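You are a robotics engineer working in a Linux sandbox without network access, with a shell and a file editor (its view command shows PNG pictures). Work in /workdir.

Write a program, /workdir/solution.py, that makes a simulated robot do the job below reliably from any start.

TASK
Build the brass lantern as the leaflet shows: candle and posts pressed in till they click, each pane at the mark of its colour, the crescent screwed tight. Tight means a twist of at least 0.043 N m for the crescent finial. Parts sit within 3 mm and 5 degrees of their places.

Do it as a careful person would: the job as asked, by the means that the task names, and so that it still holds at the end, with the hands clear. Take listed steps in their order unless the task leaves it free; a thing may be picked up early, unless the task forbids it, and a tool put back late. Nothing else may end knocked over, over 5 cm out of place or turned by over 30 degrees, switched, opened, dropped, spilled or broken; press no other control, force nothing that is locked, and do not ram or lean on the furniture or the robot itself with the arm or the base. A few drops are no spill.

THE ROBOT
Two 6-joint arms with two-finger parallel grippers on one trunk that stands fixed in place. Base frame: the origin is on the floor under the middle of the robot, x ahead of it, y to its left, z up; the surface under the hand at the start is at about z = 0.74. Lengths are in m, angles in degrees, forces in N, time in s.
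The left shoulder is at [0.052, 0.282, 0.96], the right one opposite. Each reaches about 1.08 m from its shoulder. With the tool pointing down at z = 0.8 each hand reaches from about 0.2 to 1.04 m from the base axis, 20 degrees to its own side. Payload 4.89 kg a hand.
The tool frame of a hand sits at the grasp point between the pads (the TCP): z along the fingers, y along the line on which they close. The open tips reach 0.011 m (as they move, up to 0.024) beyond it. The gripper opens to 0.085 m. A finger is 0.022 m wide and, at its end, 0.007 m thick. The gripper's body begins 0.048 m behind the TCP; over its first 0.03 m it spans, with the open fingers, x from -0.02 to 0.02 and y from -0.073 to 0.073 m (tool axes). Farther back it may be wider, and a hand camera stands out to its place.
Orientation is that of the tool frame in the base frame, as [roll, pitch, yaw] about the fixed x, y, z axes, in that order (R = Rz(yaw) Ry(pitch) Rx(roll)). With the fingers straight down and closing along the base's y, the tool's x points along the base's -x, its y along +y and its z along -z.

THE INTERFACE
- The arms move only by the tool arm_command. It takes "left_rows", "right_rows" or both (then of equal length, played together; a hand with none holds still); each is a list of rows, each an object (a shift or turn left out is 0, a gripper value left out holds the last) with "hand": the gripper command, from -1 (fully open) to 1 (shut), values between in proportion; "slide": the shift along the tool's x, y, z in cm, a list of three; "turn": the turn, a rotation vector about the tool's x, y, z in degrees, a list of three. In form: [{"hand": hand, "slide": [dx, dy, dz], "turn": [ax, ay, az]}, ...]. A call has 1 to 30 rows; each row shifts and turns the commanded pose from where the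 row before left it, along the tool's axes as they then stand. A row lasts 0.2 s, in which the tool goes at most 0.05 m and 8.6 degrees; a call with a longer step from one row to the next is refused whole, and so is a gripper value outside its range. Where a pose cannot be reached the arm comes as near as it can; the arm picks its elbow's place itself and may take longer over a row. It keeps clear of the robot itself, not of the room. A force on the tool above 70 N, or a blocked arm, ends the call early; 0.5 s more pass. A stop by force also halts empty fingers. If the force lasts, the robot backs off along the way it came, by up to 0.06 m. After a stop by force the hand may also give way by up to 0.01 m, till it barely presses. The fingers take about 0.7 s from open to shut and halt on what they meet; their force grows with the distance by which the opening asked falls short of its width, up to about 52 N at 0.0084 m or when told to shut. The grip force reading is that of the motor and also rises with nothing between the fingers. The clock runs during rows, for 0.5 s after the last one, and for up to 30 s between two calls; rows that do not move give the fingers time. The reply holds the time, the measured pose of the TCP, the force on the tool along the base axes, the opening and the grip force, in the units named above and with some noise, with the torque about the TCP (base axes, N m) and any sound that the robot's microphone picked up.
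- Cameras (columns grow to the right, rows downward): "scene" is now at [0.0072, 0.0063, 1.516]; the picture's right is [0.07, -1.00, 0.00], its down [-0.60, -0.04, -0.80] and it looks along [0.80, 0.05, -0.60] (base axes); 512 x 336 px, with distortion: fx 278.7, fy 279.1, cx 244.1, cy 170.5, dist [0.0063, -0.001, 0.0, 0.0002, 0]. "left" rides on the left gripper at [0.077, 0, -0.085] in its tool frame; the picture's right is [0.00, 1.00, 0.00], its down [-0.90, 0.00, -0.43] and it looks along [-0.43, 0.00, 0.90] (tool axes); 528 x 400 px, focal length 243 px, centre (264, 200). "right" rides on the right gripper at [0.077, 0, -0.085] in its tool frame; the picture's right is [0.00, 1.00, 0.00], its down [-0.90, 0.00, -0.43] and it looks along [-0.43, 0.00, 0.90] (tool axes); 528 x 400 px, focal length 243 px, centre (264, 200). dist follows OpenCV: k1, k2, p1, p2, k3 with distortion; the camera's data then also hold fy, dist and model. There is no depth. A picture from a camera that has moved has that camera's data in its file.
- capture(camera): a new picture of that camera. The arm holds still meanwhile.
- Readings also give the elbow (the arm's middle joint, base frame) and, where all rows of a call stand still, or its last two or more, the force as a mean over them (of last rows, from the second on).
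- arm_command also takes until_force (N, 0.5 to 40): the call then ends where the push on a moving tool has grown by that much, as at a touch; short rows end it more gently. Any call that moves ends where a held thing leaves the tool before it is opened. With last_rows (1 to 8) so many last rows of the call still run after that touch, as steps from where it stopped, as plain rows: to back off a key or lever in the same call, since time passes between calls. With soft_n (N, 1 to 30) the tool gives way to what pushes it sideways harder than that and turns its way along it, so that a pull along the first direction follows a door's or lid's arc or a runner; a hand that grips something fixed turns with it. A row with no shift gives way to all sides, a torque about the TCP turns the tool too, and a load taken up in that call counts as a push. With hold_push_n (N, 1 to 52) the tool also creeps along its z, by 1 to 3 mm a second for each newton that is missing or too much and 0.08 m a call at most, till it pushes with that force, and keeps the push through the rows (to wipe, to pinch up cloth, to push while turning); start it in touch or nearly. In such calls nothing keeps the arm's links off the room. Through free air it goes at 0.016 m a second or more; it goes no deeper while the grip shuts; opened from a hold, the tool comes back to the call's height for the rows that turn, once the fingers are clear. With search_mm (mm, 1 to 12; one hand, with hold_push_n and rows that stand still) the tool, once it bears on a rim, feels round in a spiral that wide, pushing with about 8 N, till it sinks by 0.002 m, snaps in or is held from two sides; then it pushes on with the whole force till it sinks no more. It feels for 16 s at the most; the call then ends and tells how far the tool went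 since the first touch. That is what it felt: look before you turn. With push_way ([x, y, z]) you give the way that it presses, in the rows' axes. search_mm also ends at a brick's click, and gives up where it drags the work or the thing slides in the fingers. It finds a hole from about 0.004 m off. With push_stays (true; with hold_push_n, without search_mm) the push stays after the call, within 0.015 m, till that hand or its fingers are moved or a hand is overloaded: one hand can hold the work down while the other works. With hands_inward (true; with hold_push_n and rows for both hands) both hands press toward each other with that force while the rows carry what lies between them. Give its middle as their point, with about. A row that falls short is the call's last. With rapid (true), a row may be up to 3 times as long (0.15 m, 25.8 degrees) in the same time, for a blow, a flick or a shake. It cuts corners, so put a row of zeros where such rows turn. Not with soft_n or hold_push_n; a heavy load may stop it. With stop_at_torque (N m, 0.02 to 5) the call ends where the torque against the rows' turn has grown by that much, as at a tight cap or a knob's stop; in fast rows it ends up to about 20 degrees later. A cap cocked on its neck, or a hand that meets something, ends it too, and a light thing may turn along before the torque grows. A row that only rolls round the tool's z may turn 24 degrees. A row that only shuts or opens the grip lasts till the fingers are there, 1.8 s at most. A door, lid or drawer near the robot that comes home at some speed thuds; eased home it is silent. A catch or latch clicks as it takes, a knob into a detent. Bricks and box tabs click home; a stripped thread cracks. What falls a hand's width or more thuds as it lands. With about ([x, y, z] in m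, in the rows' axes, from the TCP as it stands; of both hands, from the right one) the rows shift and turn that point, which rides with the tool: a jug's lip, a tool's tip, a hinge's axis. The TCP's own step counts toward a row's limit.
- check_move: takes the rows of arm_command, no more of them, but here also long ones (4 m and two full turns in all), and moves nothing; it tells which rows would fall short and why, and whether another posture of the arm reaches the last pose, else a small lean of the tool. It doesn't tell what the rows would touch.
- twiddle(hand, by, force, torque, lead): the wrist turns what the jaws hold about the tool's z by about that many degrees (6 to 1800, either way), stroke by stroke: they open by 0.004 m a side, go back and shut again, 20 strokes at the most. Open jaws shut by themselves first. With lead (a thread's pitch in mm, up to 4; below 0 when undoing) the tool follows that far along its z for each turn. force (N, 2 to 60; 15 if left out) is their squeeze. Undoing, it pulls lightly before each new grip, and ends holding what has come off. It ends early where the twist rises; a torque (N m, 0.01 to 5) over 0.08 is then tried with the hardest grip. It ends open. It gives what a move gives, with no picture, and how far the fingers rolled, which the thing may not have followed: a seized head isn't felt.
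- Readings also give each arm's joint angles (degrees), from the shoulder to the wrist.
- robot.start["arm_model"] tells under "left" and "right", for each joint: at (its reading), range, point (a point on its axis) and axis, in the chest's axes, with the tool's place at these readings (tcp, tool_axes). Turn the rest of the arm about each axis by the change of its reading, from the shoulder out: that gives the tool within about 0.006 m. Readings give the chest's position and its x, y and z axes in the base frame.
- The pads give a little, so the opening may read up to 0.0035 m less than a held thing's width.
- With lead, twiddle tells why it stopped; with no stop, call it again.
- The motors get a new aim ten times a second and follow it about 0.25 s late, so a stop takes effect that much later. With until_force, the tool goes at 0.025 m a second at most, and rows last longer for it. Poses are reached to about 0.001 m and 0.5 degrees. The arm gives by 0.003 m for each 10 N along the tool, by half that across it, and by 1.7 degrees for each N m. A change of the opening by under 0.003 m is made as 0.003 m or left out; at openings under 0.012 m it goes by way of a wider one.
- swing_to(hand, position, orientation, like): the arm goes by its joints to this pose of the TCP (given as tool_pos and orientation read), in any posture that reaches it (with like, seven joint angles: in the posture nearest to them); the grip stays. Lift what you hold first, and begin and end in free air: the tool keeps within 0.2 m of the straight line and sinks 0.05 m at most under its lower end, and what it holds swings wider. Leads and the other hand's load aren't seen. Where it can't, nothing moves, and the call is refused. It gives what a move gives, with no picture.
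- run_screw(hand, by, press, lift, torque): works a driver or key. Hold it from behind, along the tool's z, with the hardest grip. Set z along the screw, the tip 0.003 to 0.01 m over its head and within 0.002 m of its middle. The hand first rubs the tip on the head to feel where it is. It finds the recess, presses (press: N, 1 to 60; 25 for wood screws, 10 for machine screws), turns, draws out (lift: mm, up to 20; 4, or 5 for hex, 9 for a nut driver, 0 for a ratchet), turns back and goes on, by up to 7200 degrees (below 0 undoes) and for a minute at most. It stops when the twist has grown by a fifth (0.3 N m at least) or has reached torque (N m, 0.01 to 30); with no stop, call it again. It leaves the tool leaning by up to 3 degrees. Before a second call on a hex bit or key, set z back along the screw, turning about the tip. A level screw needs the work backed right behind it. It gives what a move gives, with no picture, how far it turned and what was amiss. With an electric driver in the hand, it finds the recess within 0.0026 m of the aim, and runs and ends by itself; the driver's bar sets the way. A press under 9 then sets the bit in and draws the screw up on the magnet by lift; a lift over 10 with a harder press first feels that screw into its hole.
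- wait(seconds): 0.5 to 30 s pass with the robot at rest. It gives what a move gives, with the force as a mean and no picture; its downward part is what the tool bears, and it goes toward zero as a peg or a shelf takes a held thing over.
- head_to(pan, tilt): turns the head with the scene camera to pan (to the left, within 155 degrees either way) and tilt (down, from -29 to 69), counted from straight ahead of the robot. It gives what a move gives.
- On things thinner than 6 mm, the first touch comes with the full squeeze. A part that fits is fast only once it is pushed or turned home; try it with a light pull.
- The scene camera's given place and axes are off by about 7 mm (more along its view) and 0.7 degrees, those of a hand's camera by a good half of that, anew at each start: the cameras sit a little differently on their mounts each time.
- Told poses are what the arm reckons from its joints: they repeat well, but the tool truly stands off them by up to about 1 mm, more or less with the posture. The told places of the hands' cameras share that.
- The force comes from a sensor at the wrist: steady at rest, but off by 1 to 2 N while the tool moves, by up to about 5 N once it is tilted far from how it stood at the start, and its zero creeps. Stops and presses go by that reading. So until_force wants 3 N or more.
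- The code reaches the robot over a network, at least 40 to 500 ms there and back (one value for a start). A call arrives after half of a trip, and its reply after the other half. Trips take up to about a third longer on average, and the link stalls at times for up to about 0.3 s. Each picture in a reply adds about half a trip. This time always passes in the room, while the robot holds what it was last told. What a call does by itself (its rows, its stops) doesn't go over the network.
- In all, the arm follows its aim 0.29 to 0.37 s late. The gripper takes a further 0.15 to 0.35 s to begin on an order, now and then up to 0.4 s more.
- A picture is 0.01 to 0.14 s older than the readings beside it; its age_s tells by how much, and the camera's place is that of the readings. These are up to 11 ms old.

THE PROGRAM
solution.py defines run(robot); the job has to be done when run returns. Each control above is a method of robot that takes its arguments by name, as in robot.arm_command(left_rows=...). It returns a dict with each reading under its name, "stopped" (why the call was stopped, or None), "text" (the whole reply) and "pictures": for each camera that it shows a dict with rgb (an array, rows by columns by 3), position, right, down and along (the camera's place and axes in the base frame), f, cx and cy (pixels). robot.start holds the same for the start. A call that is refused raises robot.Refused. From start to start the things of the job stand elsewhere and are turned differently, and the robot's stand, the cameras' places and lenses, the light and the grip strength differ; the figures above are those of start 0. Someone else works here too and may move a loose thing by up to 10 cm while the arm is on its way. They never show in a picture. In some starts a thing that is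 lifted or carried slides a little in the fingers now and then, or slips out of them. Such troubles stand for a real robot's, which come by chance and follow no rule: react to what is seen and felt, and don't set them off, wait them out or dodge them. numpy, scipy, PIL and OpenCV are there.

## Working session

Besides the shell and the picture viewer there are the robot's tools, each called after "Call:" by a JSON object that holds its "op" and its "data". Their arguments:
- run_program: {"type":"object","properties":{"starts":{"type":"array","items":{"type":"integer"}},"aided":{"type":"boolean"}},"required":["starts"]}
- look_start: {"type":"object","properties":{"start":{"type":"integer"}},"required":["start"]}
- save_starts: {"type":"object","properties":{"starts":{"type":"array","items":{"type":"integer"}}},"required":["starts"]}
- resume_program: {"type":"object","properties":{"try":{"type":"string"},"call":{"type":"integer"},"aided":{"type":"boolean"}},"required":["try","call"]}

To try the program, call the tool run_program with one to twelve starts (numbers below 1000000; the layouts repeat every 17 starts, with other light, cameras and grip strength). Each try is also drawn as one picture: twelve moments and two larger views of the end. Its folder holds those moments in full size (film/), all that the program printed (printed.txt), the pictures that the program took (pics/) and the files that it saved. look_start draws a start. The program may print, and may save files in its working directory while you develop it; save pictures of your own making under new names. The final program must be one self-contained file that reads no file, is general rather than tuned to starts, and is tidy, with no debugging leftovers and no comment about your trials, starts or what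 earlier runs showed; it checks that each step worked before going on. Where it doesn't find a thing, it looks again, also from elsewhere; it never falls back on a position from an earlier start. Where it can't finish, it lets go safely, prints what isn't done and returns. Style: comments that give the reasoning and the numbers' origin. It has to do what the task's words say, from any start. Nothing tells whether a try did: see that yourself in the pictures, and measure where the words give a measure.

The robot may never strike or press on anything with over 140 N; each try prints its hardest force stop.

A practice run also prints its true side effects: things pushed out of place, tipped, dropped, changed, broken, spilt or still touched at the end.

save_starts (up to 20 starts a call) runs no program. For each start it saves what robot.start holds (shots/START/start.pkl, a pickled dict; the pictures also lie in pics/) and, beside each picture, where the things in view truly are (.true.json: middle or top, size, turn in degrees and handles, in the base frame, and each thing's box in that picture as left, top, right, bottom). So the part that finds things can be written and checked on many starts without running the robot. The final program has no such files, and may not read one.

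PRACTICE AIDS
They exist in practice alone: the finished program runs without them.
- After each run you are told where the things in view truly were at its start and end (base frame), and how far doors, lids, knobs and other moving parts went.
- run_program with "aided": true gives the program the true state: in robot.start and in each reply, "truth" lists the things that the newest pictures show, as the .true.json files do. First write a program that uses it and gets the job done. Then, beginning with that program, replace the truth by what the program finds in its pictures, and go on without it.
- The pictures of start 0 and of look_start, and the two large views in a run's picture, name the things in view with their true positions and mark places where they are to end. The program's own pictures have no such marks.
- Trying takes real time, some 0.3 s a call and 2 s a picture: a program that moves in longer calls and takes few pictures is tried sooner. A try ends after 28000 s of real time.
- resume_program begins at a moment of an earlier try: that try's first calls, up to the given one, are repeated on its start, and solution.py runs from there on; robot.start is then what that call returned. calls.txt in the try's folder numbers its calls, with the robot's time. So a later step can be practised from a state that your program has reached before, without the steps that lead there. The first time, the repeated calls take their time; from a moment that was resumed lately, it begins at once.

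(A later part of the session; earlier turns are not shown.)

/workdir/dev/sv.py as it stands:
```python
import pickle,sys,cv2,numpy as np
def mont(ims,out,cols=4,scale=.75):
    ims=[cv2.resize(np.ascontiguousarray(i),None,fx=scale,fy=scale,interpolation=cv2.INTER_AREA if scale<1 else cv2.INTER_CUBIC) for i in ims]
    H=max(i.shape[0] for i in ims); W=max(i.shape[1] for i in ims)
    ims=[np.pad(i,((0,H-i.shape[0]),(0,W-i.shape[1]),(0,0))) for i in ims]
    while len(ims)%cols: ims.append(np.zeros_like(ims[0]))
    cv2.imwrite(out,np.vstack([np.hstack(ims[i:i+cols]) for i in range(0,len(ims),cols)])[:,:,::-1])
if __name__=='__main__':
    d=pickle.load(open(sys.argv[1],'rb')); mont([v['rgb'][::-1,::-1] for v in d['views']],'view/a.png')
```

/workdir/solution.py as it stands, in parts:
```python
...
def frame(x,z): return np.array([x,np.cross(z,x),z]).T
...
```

View /workdir/view/a.png

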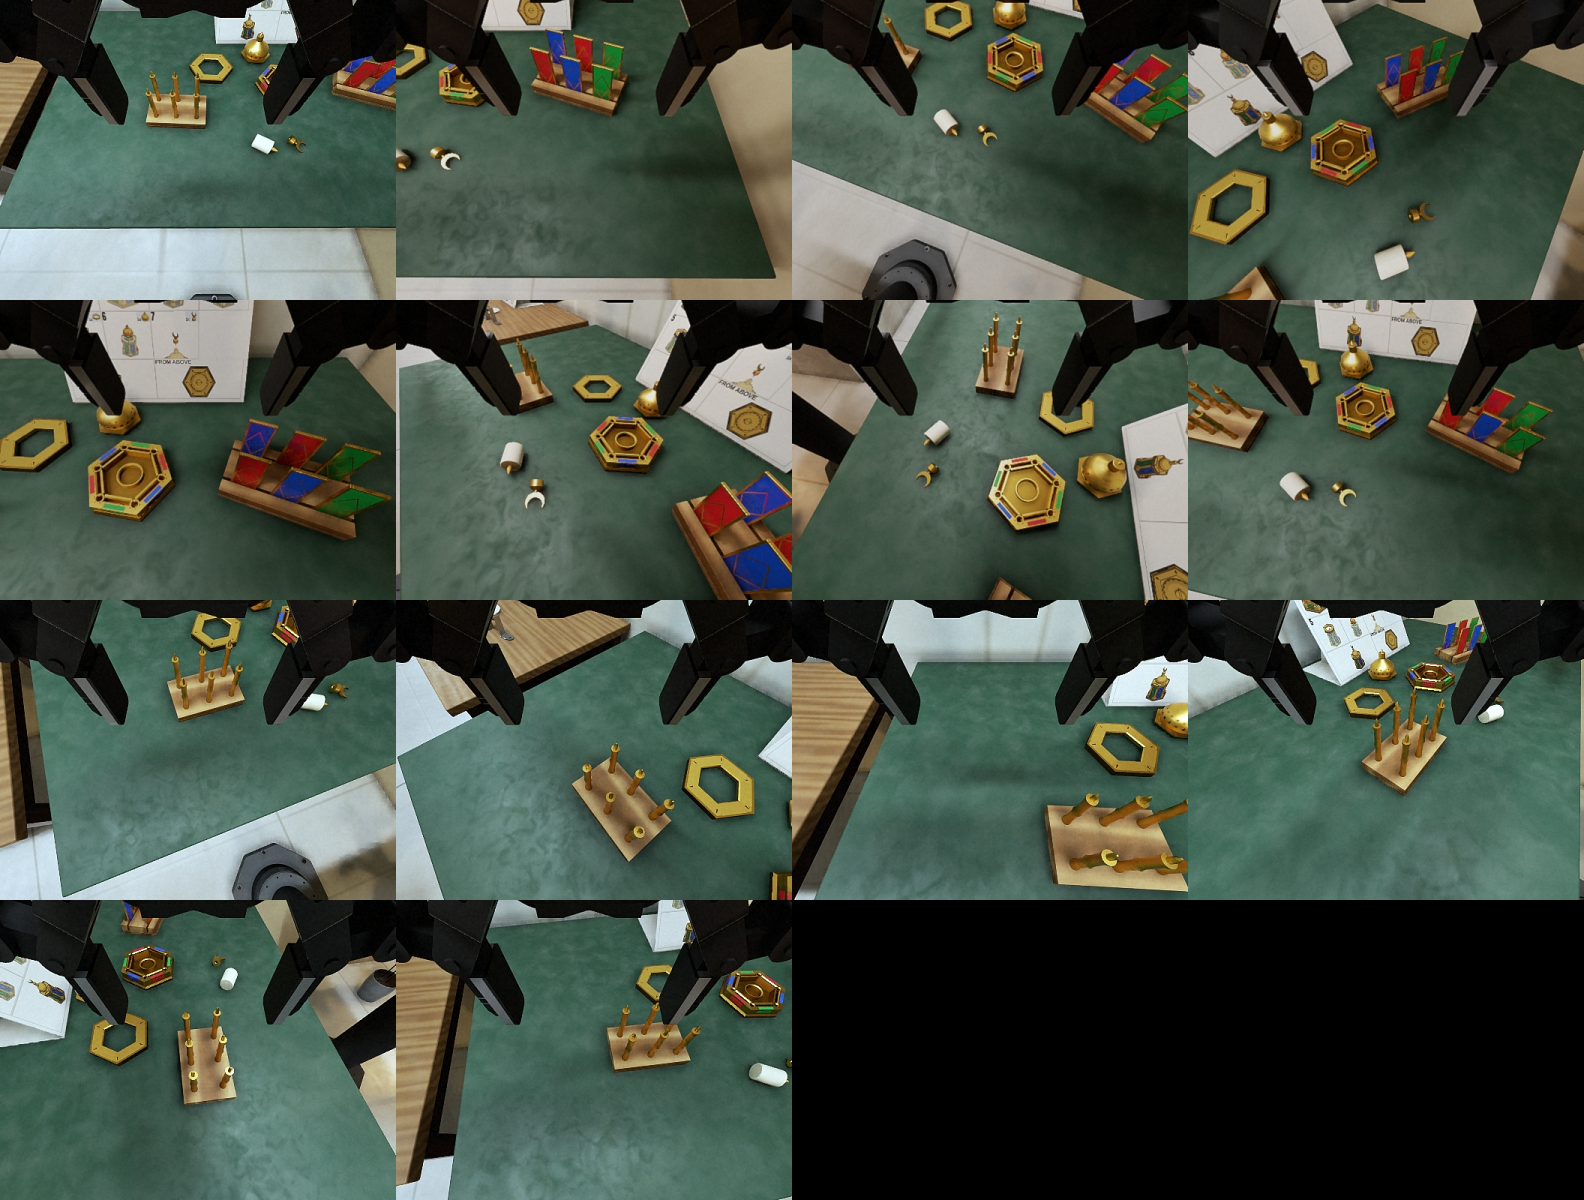

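```bash
mkdir -p /workdir/src; cd /workdir; cat > src/a_shapes.py <<'EOF'
"""Builds the brass lantern in the leaflet's order: base, candle, posts, panes, crown, dome, crescent.

The parts are known as simple solids. The hand cameras find them on the green table and measure
them again before every grip and every insertion. The base is first set where both hands reach it
from straight above; one hand then works while the other lends its camera from the side.

Lengths are in m (the solids in mm), angles in degrees, forces in N. A pose is a 4 x 4 matrix.
"""
import heapq
from functools import lru_cache

import cv2
import numpy as np
from scipy.optimize import linear_sum_assignment
from scipy.spatial import ConvexHull, cKDTree
from scipy.spatial.distance import cdist
from scipy.spatial.transform import Rotation

MM = 0.001
TABLE = 0.74  # height of the table top, from the task
UP = np.array([0.0, 0.0, 1.0])


class Trouble(Exception):
    """A step did not work out; the text says which and how."""


# ---------------------------------------------------------------------------------------------
# Poses
# ---------------------------------------------------------------------------------------------

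def pose(place=(0, 0, 0), axes=np.eye(3)):
    matrix = np.eye(4)
    matrix[:3, :3], matrix[:3, 3] = axes, place
    return matrix


def shift(x=0.0, y=0.0, z=0.0):
    return pose((x, y, z))


def turn(axis, degrees):
    i, j = {"x": (1, 2), "y": (2, 0), "z": (0, 1)}[axis]
    matrix = np.eye(4)
    matrix[i, i] = matrix[j, j] = np.cos(np.radians(degrees))
    matrix[j, i] = np.sin(np.radians(degrees))
    matrix[i, j] = -matrix[j, i]
    return matrix


def inverse(frame):
    return pose(-frame[:3, 3] @ frame[:3, :3], frame[:3, :3].T)


def carry(frame, points):
    """Points given in a frame, seen from outside it."""
    return np.asarray(points) @ frame[:3, :3].T + frame[:3, 3]


def nudged(frame, step):
    """The frame shifted by step[:3] and turned by step[3:] (radians), in its own axes."""
    return frame @ pose(step[:3], Rotation.from_rotvec(step[3:]).as_matrix())


def step_between(start, end):
    """The step that nudges start onto end."""
    relative = inverse(start) @ end
    return np.r_[relative[:3, 3], Rotation.from_matrix(relative[:3, :3]).as_rotvec()]


def apart(start, end):
    """Distance and angle between two poses."""
    step = step_between(start, end)
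    return np.linalg.norm(step[:3]), np.degrees(np.linalg.norm(step[3:]))


def yaw_of(frame):
    return np.degrees(np.arctan2(frame[1, 0], frame[0, 0]))


def lean_of(frame):
    return np.degrees(np.arccos(np.clip(frame[2, 2], -1, 1)))


def on_table(x, y, yaw):
    return shift(x, y, TABLE) @ turn("z", yaw)


DOWN = turn("y", 180)  # the tool straight down, its camera on the robot's side


# ---------------------------------------------------------------------------------------------
# The parts as unions of convex pieces. Sizes in mm, measured in close pictures and by the jaws.
# A part's frame sits in the middle of its foot with z up; hexagons have a corner on x.
# ---------------------------------------------------------------------------------------------

STUFFS = ("cloth", "brass", "wood", "white", "red", "green", "blue", "colour")
CLOTH, BRASS, WOOD, WHITE, RED, GREEN, BLUE, COLOUR = range(len(STUFFS))
CORNER = 1 / np.cos(np.radians(30))  # a hexagon's corner radius over its apothem


def block(stuff, xs, ys, zs, yaw=0):
    return [(stuff, carry(turn("z", yaw), [(x, y, z) for x in xs for y in ys for z in zs]))]


def lathe(stuff, profile, sides=16):
    """A convex (radius, height) profile turned about z."""
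    angles = np.arange(sides) * 2 * np.pi / sides
    return [(stuff, np.array([(r * np.cos(a), r * np.sin(a), z) for r, z in profile for a in angles]))]


def hexagon(stuff, profile):
    return lathe(stuff, [(apothem * CORNER, z) for apothem, z in profile], 6)


def ring(stuff, radii, zs, sides):
    angles = np.arange(sides + 1) * 2 * np.pi / sides
    return [(stuff, np.array([(r * np.cos(a), r * np.sin(a), z) for r in radii for z in zs for a in angles[k:k + 2]]))
            for k in range(sides)]


class Shape:
    """Convex pieces, arranged for casting rays, finding outlines and keeping clear."""

    def __init__(self, pieces):
        self.stuffs = np.array([stuff for stuff, _ in pieces])
        planes, edges, self.edge_piece, skin = [], [], [], []
        for index, (_, corners) in enumerate(pieces):
            hull = ConvexHull(corners * MM)
            normals = hull.equations[:, :3]
            planes.append(hull.equations[np.unique(hull.equations.round(5), axis=0, return_index=True)[1]])
            for i, triangle in enumerate(hull.simplices):
                skin.append(self._dotted(hull.points[triangle]))
                for k, j in enumerate(hull.neighbors[i]):
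                    if i < j and normals[i] @ normals[j] < 0.9999:
                        edges.append([*hull.points[np.delete(triangle, k)], normals[i], normals[j]])
                        self.edge_piece.append(index)
        self.planes = np.vstack(planes)
        self.first_plane = np.cumsum([0] + [len(p) for p in planes[:-1]])
        self.edges, self.edge_piece = np.array(edges), np.array(self.edge_piece)
        self.corners = np.vstack([corners for _, corners in pieces]) * MM
        self.middle = (self.corners.min(0) + self.corners.max(0)) / 2
        self.radius = np.linalg.norm(self.corners - self.middle, axis=1).max()
        skin = np.vstack(skin)
        self.skin = skin[np.unique((skin / (3 * MM)).round(), axis=0, return_index=True)[1]]

    @staticmethod
    def _dotted(triangle):
        """Points about 3 mm apart on a triangle."""
        n = int(np.linalg.norm(triangle - np.roll(triangle, 1, 0), axis=1).max() / (3 * MM)) + 1
        i, j = np.triu_indices(n + 1)
        return np.c_[i, j - i, n - j] / n @ triangle

    def cast(self, origin, rays):
        """Where each ray first meets the shape (in ray lengths; inf if never), and which stuff."""
        depth, stuff = np.full(len(rays), np.inf), np.full(len(rays), -1)
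        toward = self.middle - origin
        near = toward @ toward - (rays @ toward) ** 2 / (rays ** 2).sum(1) < self.radius ** 2
        if near.any():
            slope = rays[near] @ self.planes[:, :3].T + 1e-12
            cross = -(self.planes[:, :3] @ origin + self.planes[:, 3]) / slope
            enter = np.maximum.reduceat(np.where(slope < 0, cross, -np.inf), self.first_plane, 1)
            leave = np.minimum.reduceat(np.where(slope > 0, cross, np.inf), self.first_plane, 1)
            enter[(enter > leave) | (enter < 0)] = np.inf
            depth[near], stuff[near] = enter.min(1), self.stuffs[enter.argmin(1)]
        return depth, stuff


SOCKET_RADIUS, SLOT_RADIUS = 57.4 * MM, 49.7 * MM
BASE_TOP = 27.8 * MM


@lru_cache(None)
def base_shape(marks=(COLOUR,) * 6):
    pieces = hexagon(BRASS, [(69, 0), (69, 6), (64.5, 10)]) + hexagon(BRASS, [(43, 6), (43, 12)])
    pieces += ring(BRASS, (42 * CORNER, 64.5 * CORNER), (8, 27.7), 6) + ring(BRASS, (18.5, 22.3), (12, 22), 12)
    for side, stuff in enumerate(marks):
        pieces += block(stuff, (56.2, 63), (-16.8, 16.8), (27.6, 27.8), 30 + 60 * side)
        pieces += block(stuff, (64.4, 64.6), (-16.8, 16.8), (13, 24), 30 + 60 * side)
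    return Shape(pieces)


@lru_cache(None)
def pane_shape(stuff=COLOUR):
    return Shape(block(BRASS, (-20.5, 20.5), (-2.2, 2.2), (0, 99.5)) + block(stuff, (-18, 18), (-2.25, 2.25), (3, 96.5)))


def crescent_pieces():
    """Between a circle of 16.5 mm round z = 37.5 and one of 12.5 mm round z = 42, which meet in the horns."""
    outer, inner = np.radians(np.linspace(-137, 137, 13)), np.radians(np.linspace(-117, 117, 13))
    rims = np.stack([np.c_[16.5 * np.sin(outer), 37.5 - 16.5 * np.cos(outer)],
                     np.c_[12.5 * np.sin(inner), 42 - 12.5 * np.cos(inner)]], 1)
    return [(BRASS, np.array([(x, y, z) for x, z in rims[k:k + 2].reshape(4, 2) for y in (-2, 2)])) for k in range(12)]


CANDLE = Shape(lathe(WHITE, [(17.8, 0), (17.8, 45)], 20) + lathe(BRASS, [(2, 45), (4.5, 51), (0.5, 63)], 8))
POST = Shape(lathe(BRASS, [(4, 0), (4, 14)], 12) + lathe(BRASS, [(5.5, 14), (5.5, 98)], 12)
             + lathe(BRASS, [(6.5, 14), (6.5, 18)], 12) + lathe(BRASS, [(6.5, 54), (6.5, 58)], 12)
             + lathe(BRASS, [(6.5, 95), (6.5, 98.5)], 12) + lathe(BRASS, [(3, 98), (3, 109), (1.5, 113)], 12))
CROWN = Shape(ring(BRASS, (36 * CORNER, 62 * CORNER), (5, 14), 6) + ring(BRASS, (58 * CORNER, 62 * CORNER), (0, 5), 6))
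DOME = Shape(hexagon(BRASS, [(35, 0), (35, 7.5)]) + hexagon(BRASS, [(43, 7.5), (43, 11.5)])
             + lathe(BRASS, [(35, 11.5), (39, 19), (40, 27), (37, 36), (28, 46), (11, 57)], 24)
             + lathe(BRASS, [(10.4, 55), (10.4, 74)]) + lathe(BRASS, [(2.5, 74), (2.5, 83)], 8))
FINIAL = Shape(lathe(BRASS, [(11.75, 0), (11.75, 12.5), (8.5, 16), (3, 18)]) + lathe(BRASS, [(2, 17), (2, 22)], 8)
               + crescent_pieces())
POST_RACK = Shape(block(WOOD, (-82.5, 82.5), (-50, 50), (0, 24)))
PANE_RACK = Shape(block(WOOD, (-100, 100), (-55, 55), (0, 26)))
# Where the parts stand in their racks.
POST_HOLES = [shift(x * MM, y * MM, 10 * MM) for y in (-27.8, 27.8) for x in (-55, 0, 55)]
PANE_GROOVES = [shift(x * MM, y * MM, 8 * MM) for y in (-32, 32) for x in (-65, 0, 65)]


def resting(shape, tipped):
    """The pose of a shape that lies tipped like this, its middle over the origin."""
    x, y, _ = carry(tipped, shape.middle)
    return shift(-x, -y, -carry(tipped, shape.corners)[:, 2].min()) @ tipped


class Thing:
    """A part or rack and where it is believed to be."""

    def __init__(self, name, shape, frame=None):
        self.name, self.shape, self.frame = name, shape, frame
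        self.holder = None  # the arm that holds it
        self.in_hand = None  # its pose in that arm's tool frame

    @property
    def middle(self):
        return carry(self.frame, self.shape.middle)
EOF
cat > src/b_robot.py <<'EOF'


# ---------------------------------------------------------------------------------------------
# The arms as geometry. Link lengths and joint ranges are those of robot.start["arm_model"].
# ---------------------------------------------------------------------------------------------

UPPER_ARM, FOREARM, WRIST_OFFSET, WRIST_LINK, TOOL_LENGTH = 0.425, 0.392, 0.134, 0.1, 0.2418
# Narrower than the joints' ranges: short of the stretched elbow and of the wrist's singular line.
JOINT_LOW = np.array([-60, -60, 12, -55, 20, -170])
JOINT_HIGH = np.array([70, 105, 150, 200, 160, 170])
FULL_OPENING = 0.085


def shoulder(side):
    """side is 1 for the right arm and -1 for the left."""
    return np.array([0.06, -0.42 * side, 0.96])


def joints_for(side, tool):
    """The joint angles for a tool pose with the elbow up, or None if it is out of reach."""
    along = tool[:3, 2]
    wrist = tool[:3, 3] - TOOL_LENGTH * along - shoulder(side)
    heading = np.arctan2(wrist[1], wrist[0]) - side * np.arcsin(min(1, WRIST_OFFSET / np.hypot(*wrist[:2])))
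    ahead = np.array([np.cos(heading), np.sin(heading), 0])
    across = np.array([-ahead[1], ahead[0], 0])
    link = np.array([-along[2] * across[1], along[2] * across[0], along @ ahead])
    link /= np.linalg.norm(link) + 1e-12
    out, up = (wrist - WRIST_LINK * link) @ ahead, wrist[2] - WRIST_LINK * link[2]
    bend = (out ** 2 + up ** 2 - UPPER_ARM ** 2 - FOREARM ** 2) / (2 * UPPER_ARM * FOREARM)
    elbow = np.arccos(np.clip(bend, -1, 1))
    lift = np.arctan2(out, up) - np.arctan2(FOREARM * np.sin(elbow), UPPER_ARM + FOREARM * np.cos(elbow))
    return np.degrees([side * heading, lift, elbow, lift + elbow + np.arctan2(link[2], link @ ahead),
                       np.arccos(np.clip(side * along @ across, -1, 1)),
                       side * np.arctan2(link @ tool[:3, 1], -link @ tool[:3, 0])])


def within_reach(joints):
    return bool(np.all(joints > JOINT_LOW) and np.all(joints < JOINT_HIGH))


def skeleton(side, joints):
    """The tool's pose and the arm's links, each as (one end, other end, radius)."""
    heading, lift, elbow, pitch, swing, roll = np.radians(joints) * [side, 1, 1, 1, 1, side]
    ahead = np.array([np.cos(heading), np.sin(heading), 0])
    across = np.array([-ahead[1], ahead[0], 0])
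    inward = side * across
    bend = shoulder(side) + UPPER_ARM * (np.sin(lift) * ahead + np.cos(lift) * UP)
    end = bend + FOREARM * (np.sin(lift + elbow) * ahead + np.cos(lift + elbow) * UP)
    slope = pitch - lift - elbow
    link = np.cos(slope) * ahead + np.sin(slope) * UP
    knuckle = end + WRIST_OFFSET * inward
    wrist = knuckle + WRIST_LINK * link
    along = np.cos(swing) * inward + np.sin(swing) * (np.sin(slope) * ahead - np.cos(slope) * UP)
    x = -np.cos(roll) * link - np.sin(roll) * np.cross(along, link)
    tool = pose(wrist + TOOL_LENGTH * along, np.c_[x, np.cross(along, x), along])
    # The radii and the housings that stand out past the joints are judged from pictures of the arm.
    return tool, [(shoulder(side) + 0.138 * inward, bend + 0.138 * inward, 0.06),
                  (bend + 0.16 * inward, bend, 0.062), (bend, end, 0.045),
                  (end - 0.025 * inward, knuckle, 0.045), (knuckle - 0.025 * link, wrist, 0.045),
                  (wrist - 0.025 * along, wrist + 0.11 * along, 0.043)]


def tip_reach(opening):
    """How far the fingertips stand beyond the TCP: they swing forward as the jaws shut (felt on the table)."""
    return np.interp(opening, [0.01, 0.036, 0.06, 0.085], [0.0244, 0.0229, 0.0187, 0.0106])


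def packed(xs, ys, zs, radius):
    """Balls (x, y, z, radius) that fill a box."""
    rows = [np.linspace(min(ends) + radius, max(ends) - radius, int(np.ceil(np.ptp(ends) / radius / 1.2 - 0.66)))
            for ends in (xs, ys, zs)]
    return [(x, y, z, radius) for x in rows[0] for y in rows[1] for z in rows[2]]


@lru_cache(None)
def gripper_balls(opening_mm):
    """The gripper in its tool frame: the task's sizes, completed from pictures of one hand by the other."""
    tip, pad = tip_reach(opening_mm * MM) / MM, opening_mm / 2
    finger = packed((-11, 11), (pad, pad + 7), (tip - 38, tip), 3.5)
    finger += packed((-11, 11), (pad + 4, pad + 13), (tip - 38, tip - 6.5), 4.5)
    finger += packed((-19, 19), (pad, pad + 30), (-60, tip - 37), 8)
    finger += packed((-20, 20), (25, 66 + 0.085 * opening_mm), (-100, tip - 55), 12)
    balls = finger + [(x, -y, z, r) for x, y, z, r in finger] + packed((-20, 20), (-38, 38), (-95, -48), 13)
    balls += [(0, 0, -118, 40)] + packed((35, 102), (-22, 22), (-122, -86), 12) + packed((-60, -30), (-20, 20), (-127, -81), 12)
    return np.array(balls) * MM


def arm_balls(side, joints, opening):
    """The tool's pose and the whole arm as balls."""
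    tool, links = skeleton(side, joints)
    gripper = gripper_balls(round(opening / MM))
    balls = [np.c_[carry(tool, gripper[:, :3]), gripper[:, 3]]]
    for start, end, radius in links:
        share = np.linspace(0, 1, int(np.linalg.norm(end - start) / 0.035) + 2)[:, None]
        balls.append(np.c_[start + share * (end - start), np.full(len(share), radius)])
    return tool, np.vstack(balls)
EOF
cat > dev/build.py <<'EOF'
import glob,os,sys
D=os.path.dirname(os.path.dirname(os.path.abspath(__file__)))
def source(): return ''.join(open(f).read() for f in sorted(glob.glob(D+'/src/*.py')))
def load():
    import types
    open(D+'/dev/sol.py','w').write(source())
    sys.path.insert(0,D+'/dev'); import sol; return sol
if __name__=='__main__':
    s=source()
    for f in sys.argv[1:]: s+='\n\n'+open(f).read()
    open(D+'/solution.py','w').write(s); compile(s,'solution.py','exec')
EOF
cd dev; python - <<'EOF'
import time,build; t=time.time(); S=build.load(); print(time.time()-t)
from sol import *
for n in ['CANDLE','POST','CROWN','DOME','FINIAL','POST_RACK']: s=getattr(S,n); print(n,len(s.planes),len(s.edges),len(s.skin))
s=base_shape(); print(len(s.planes),len(s.edges),len(s.skin))
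for side in (1,-1):
    T=shift(.7,.1,.9)@turn('z',40)@turn('y',-25)@turn('x',15)@DOWN; q=joints_for(side,T); print(q,abs(skeleton(side,q)[0]-T).max())
print(len(gripper_balls(30)),len(arm_balls(1,q,.03)[1]))
t=time.time(); [arm_balls(1,q,.03) for i in range(100)]; print((time.time()-t)/100)
EOF
```

```text
0.5090649127960205
CANDLE 40 100 985
POST 96 240 564
CROWN 72 144 3380
DOME 166 372 3875
FINIAL 132 280 399
POST_RACK 6 12 5417
202 408 8403
[ 23.47062584  42.09397439  78.21142502 140.25238793  68.63771203
 -16.07367268] 9.259260025373806e-14
[ 25.11376517  40.35893343  74.5328495  110.77552256 118.63503031
  69.5083448 ] 1.0291767438275201e-13
559 608
0.0001848268508911133
```

```bash
cd /workdir/dev; cat > col.py <<'EOF'
import build,pickle,glob; build.load()
from sol import *
import matplotlib; matplotlib.use('Agg'); import matplotlib.pyplot as plt
EOF
python -c "import matplotlib" ; cat > truthw.py <<'EOF'
from sol import *
def truth_things(tr):
    out=[]; posts=[]; panes=[]
    for t in tr:
        n=t['name']; x,y,z=t['centre']; F=on_table(x,y,t['yaw'])
        if 'base' in n: out.append(Thing('base',base_shape(),F))
        elif 'pane' in n: out.append(Thing(n,pane_shape(STUFFS.index(n.split()[0])),F@shift(z=.008))); panes.append((x,y,t['yaw']))
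        elif 'post' in n: out.append(Thing('post',POST,F@shift(z=.010))); posts.append((x,y,t['yaw']))
        elif 'crown' in n: out.append(Thing('crown',CROWN,F))
        elif 'dome' in n: out.append(Thing('dome',DOME,F))
        elif 'candle' in n: out.append(Thing('candle',CANDLE,F@resting(CANDLE,turn('y',90))))
    if len(posts)==6: out.append(Thing('post rack',POST_RACK,on_table(*np.mean(posts,0))))
    if len(panes)==6: out.append(Thing('pane rack',PANE_RACK,on_table(*np.mean(panes,0))))
    return out
EOF
cat > col.py <<'EOF'
import build,pickle,glob; build.load()
from sol import *
from truthw import *
from sv import mont
a=np.radians(25.5); MOUNT=pose([.077,0,-.085],np.array([[0,1,0],[-np.cos(a),0,-np.sin(a)],[-np.sin(a),0,np.cos(a)]]).T)
ims=[]
for f in sorted(glob.glob('../runs/016*/survey.pkl')):
    d=pickle.load(open(f,'rb')); W=truth_things(d['truth'])
    for h in ('left','right'):
        px={}
        for v in d['views']:
            if v['h']!=h: continue
            C=pose(v['p'],v['R'])@MOUNT; uu,vv=np.meshgrid(np.arange(0,528,2),np.arange(0,400,2))
            rays=np.c_[(uu.ravel()-264)/243,(vv.ravel()-200)/243,np.ones(uu.size)]@C[:3,:3].T
            t=(TABLE-C[2,3])/rays[:,2]; P=C[:3,3]+t[:,None]*rays
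            lab=np.where((t>0)&(P[:,0]>.6)&(P[:,0]<1.0)&(abs(P[:,1])<.4),0,-1); dep=np.full(len(t),9.)
            for th in W:
                I=inverse(th.frame); dd,s=th.shape.cast(carry(I,C[:3,3]),rays@I[:3,:3].T); m=dd<dep; dep[m]=dd[m]; lab[m]=s[m] if th.name!='candle' else -1
            lab=lab.reshape(uu.shape); lab[vv>225]=-1
            for k in range(7):
                m=cv2.erode((lab==k).astype(np.uint8),np.ones((5,5)))>0
                px.setdefault(k,[]).append(v['rgb'][::2,::2][m])
        im=np.zeros((400,400,3),np.uint8); 
        L=lambda p:(np.log((p[:,0]+8.)/(p[:,1]+8)),np.log((p[:,2]+8.)/(p[:,1]+8)))
        u0,v0=[np.median(x) for x in L(np.vstack(px[0]).astype(float))]; print(f[-18:-11],h,round(u0,2),round(v0,2),np.median(np.vstack(px[0]),0))
        for g in range(0,400,50): im[g]=60; im[:,g]=60
        for k,c in enumerate([(0,130,130),(255,255,0),(255,128,200),(255,255,255),(255,0,0),(0,255,0),(60,60,255)]):
            p=np.vstack(px[k]).astype(float); p=p[::max(1,len(p)//3000)]; u,v=L(p)
            im[np.clip(200-(v-v0)*100,0,399).astype(int),np.clip(150+(u-u0)*100,0,399).astype(int)]=c
        ims.append(im)
mont(ims,'../view/a.png',4,1)
EOF
python col.py
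```

```text
start17 left -0.23 -0.24 [66. 86. 66.]
start17 right -0.21 -0.2 [ 86. 108.  87.]
start18 left -0.2 -0.23 [71. 89. 69.]
start18 right -0.19 -0.23 [ 81. 101.  79.]
start19 left -0.25 -0.19 [70. 93. 75.]
start19 right -0.2 -0.2 [ 82. 102.  82.]
start20 left -0.34 -0.12 [ 70. 102.  90.]
start20 right -0.22 -0.16 [71. 91. 76.]
start21 left -0.18 -0.26 [71. 87. 65.]
start21 right -0.19 -0.22 [ 98. 121.  96.]
start22 left -0.21 -0.22 [65. 83. 64.]
start22 right -0.18 -0.21 [ 95. 115.  91.]Traceback (most recent call last):
  File "<string>", line 1, in <module>
    import matplotlib
ModuleNotFoundError: No module named 'matplotlib'
```

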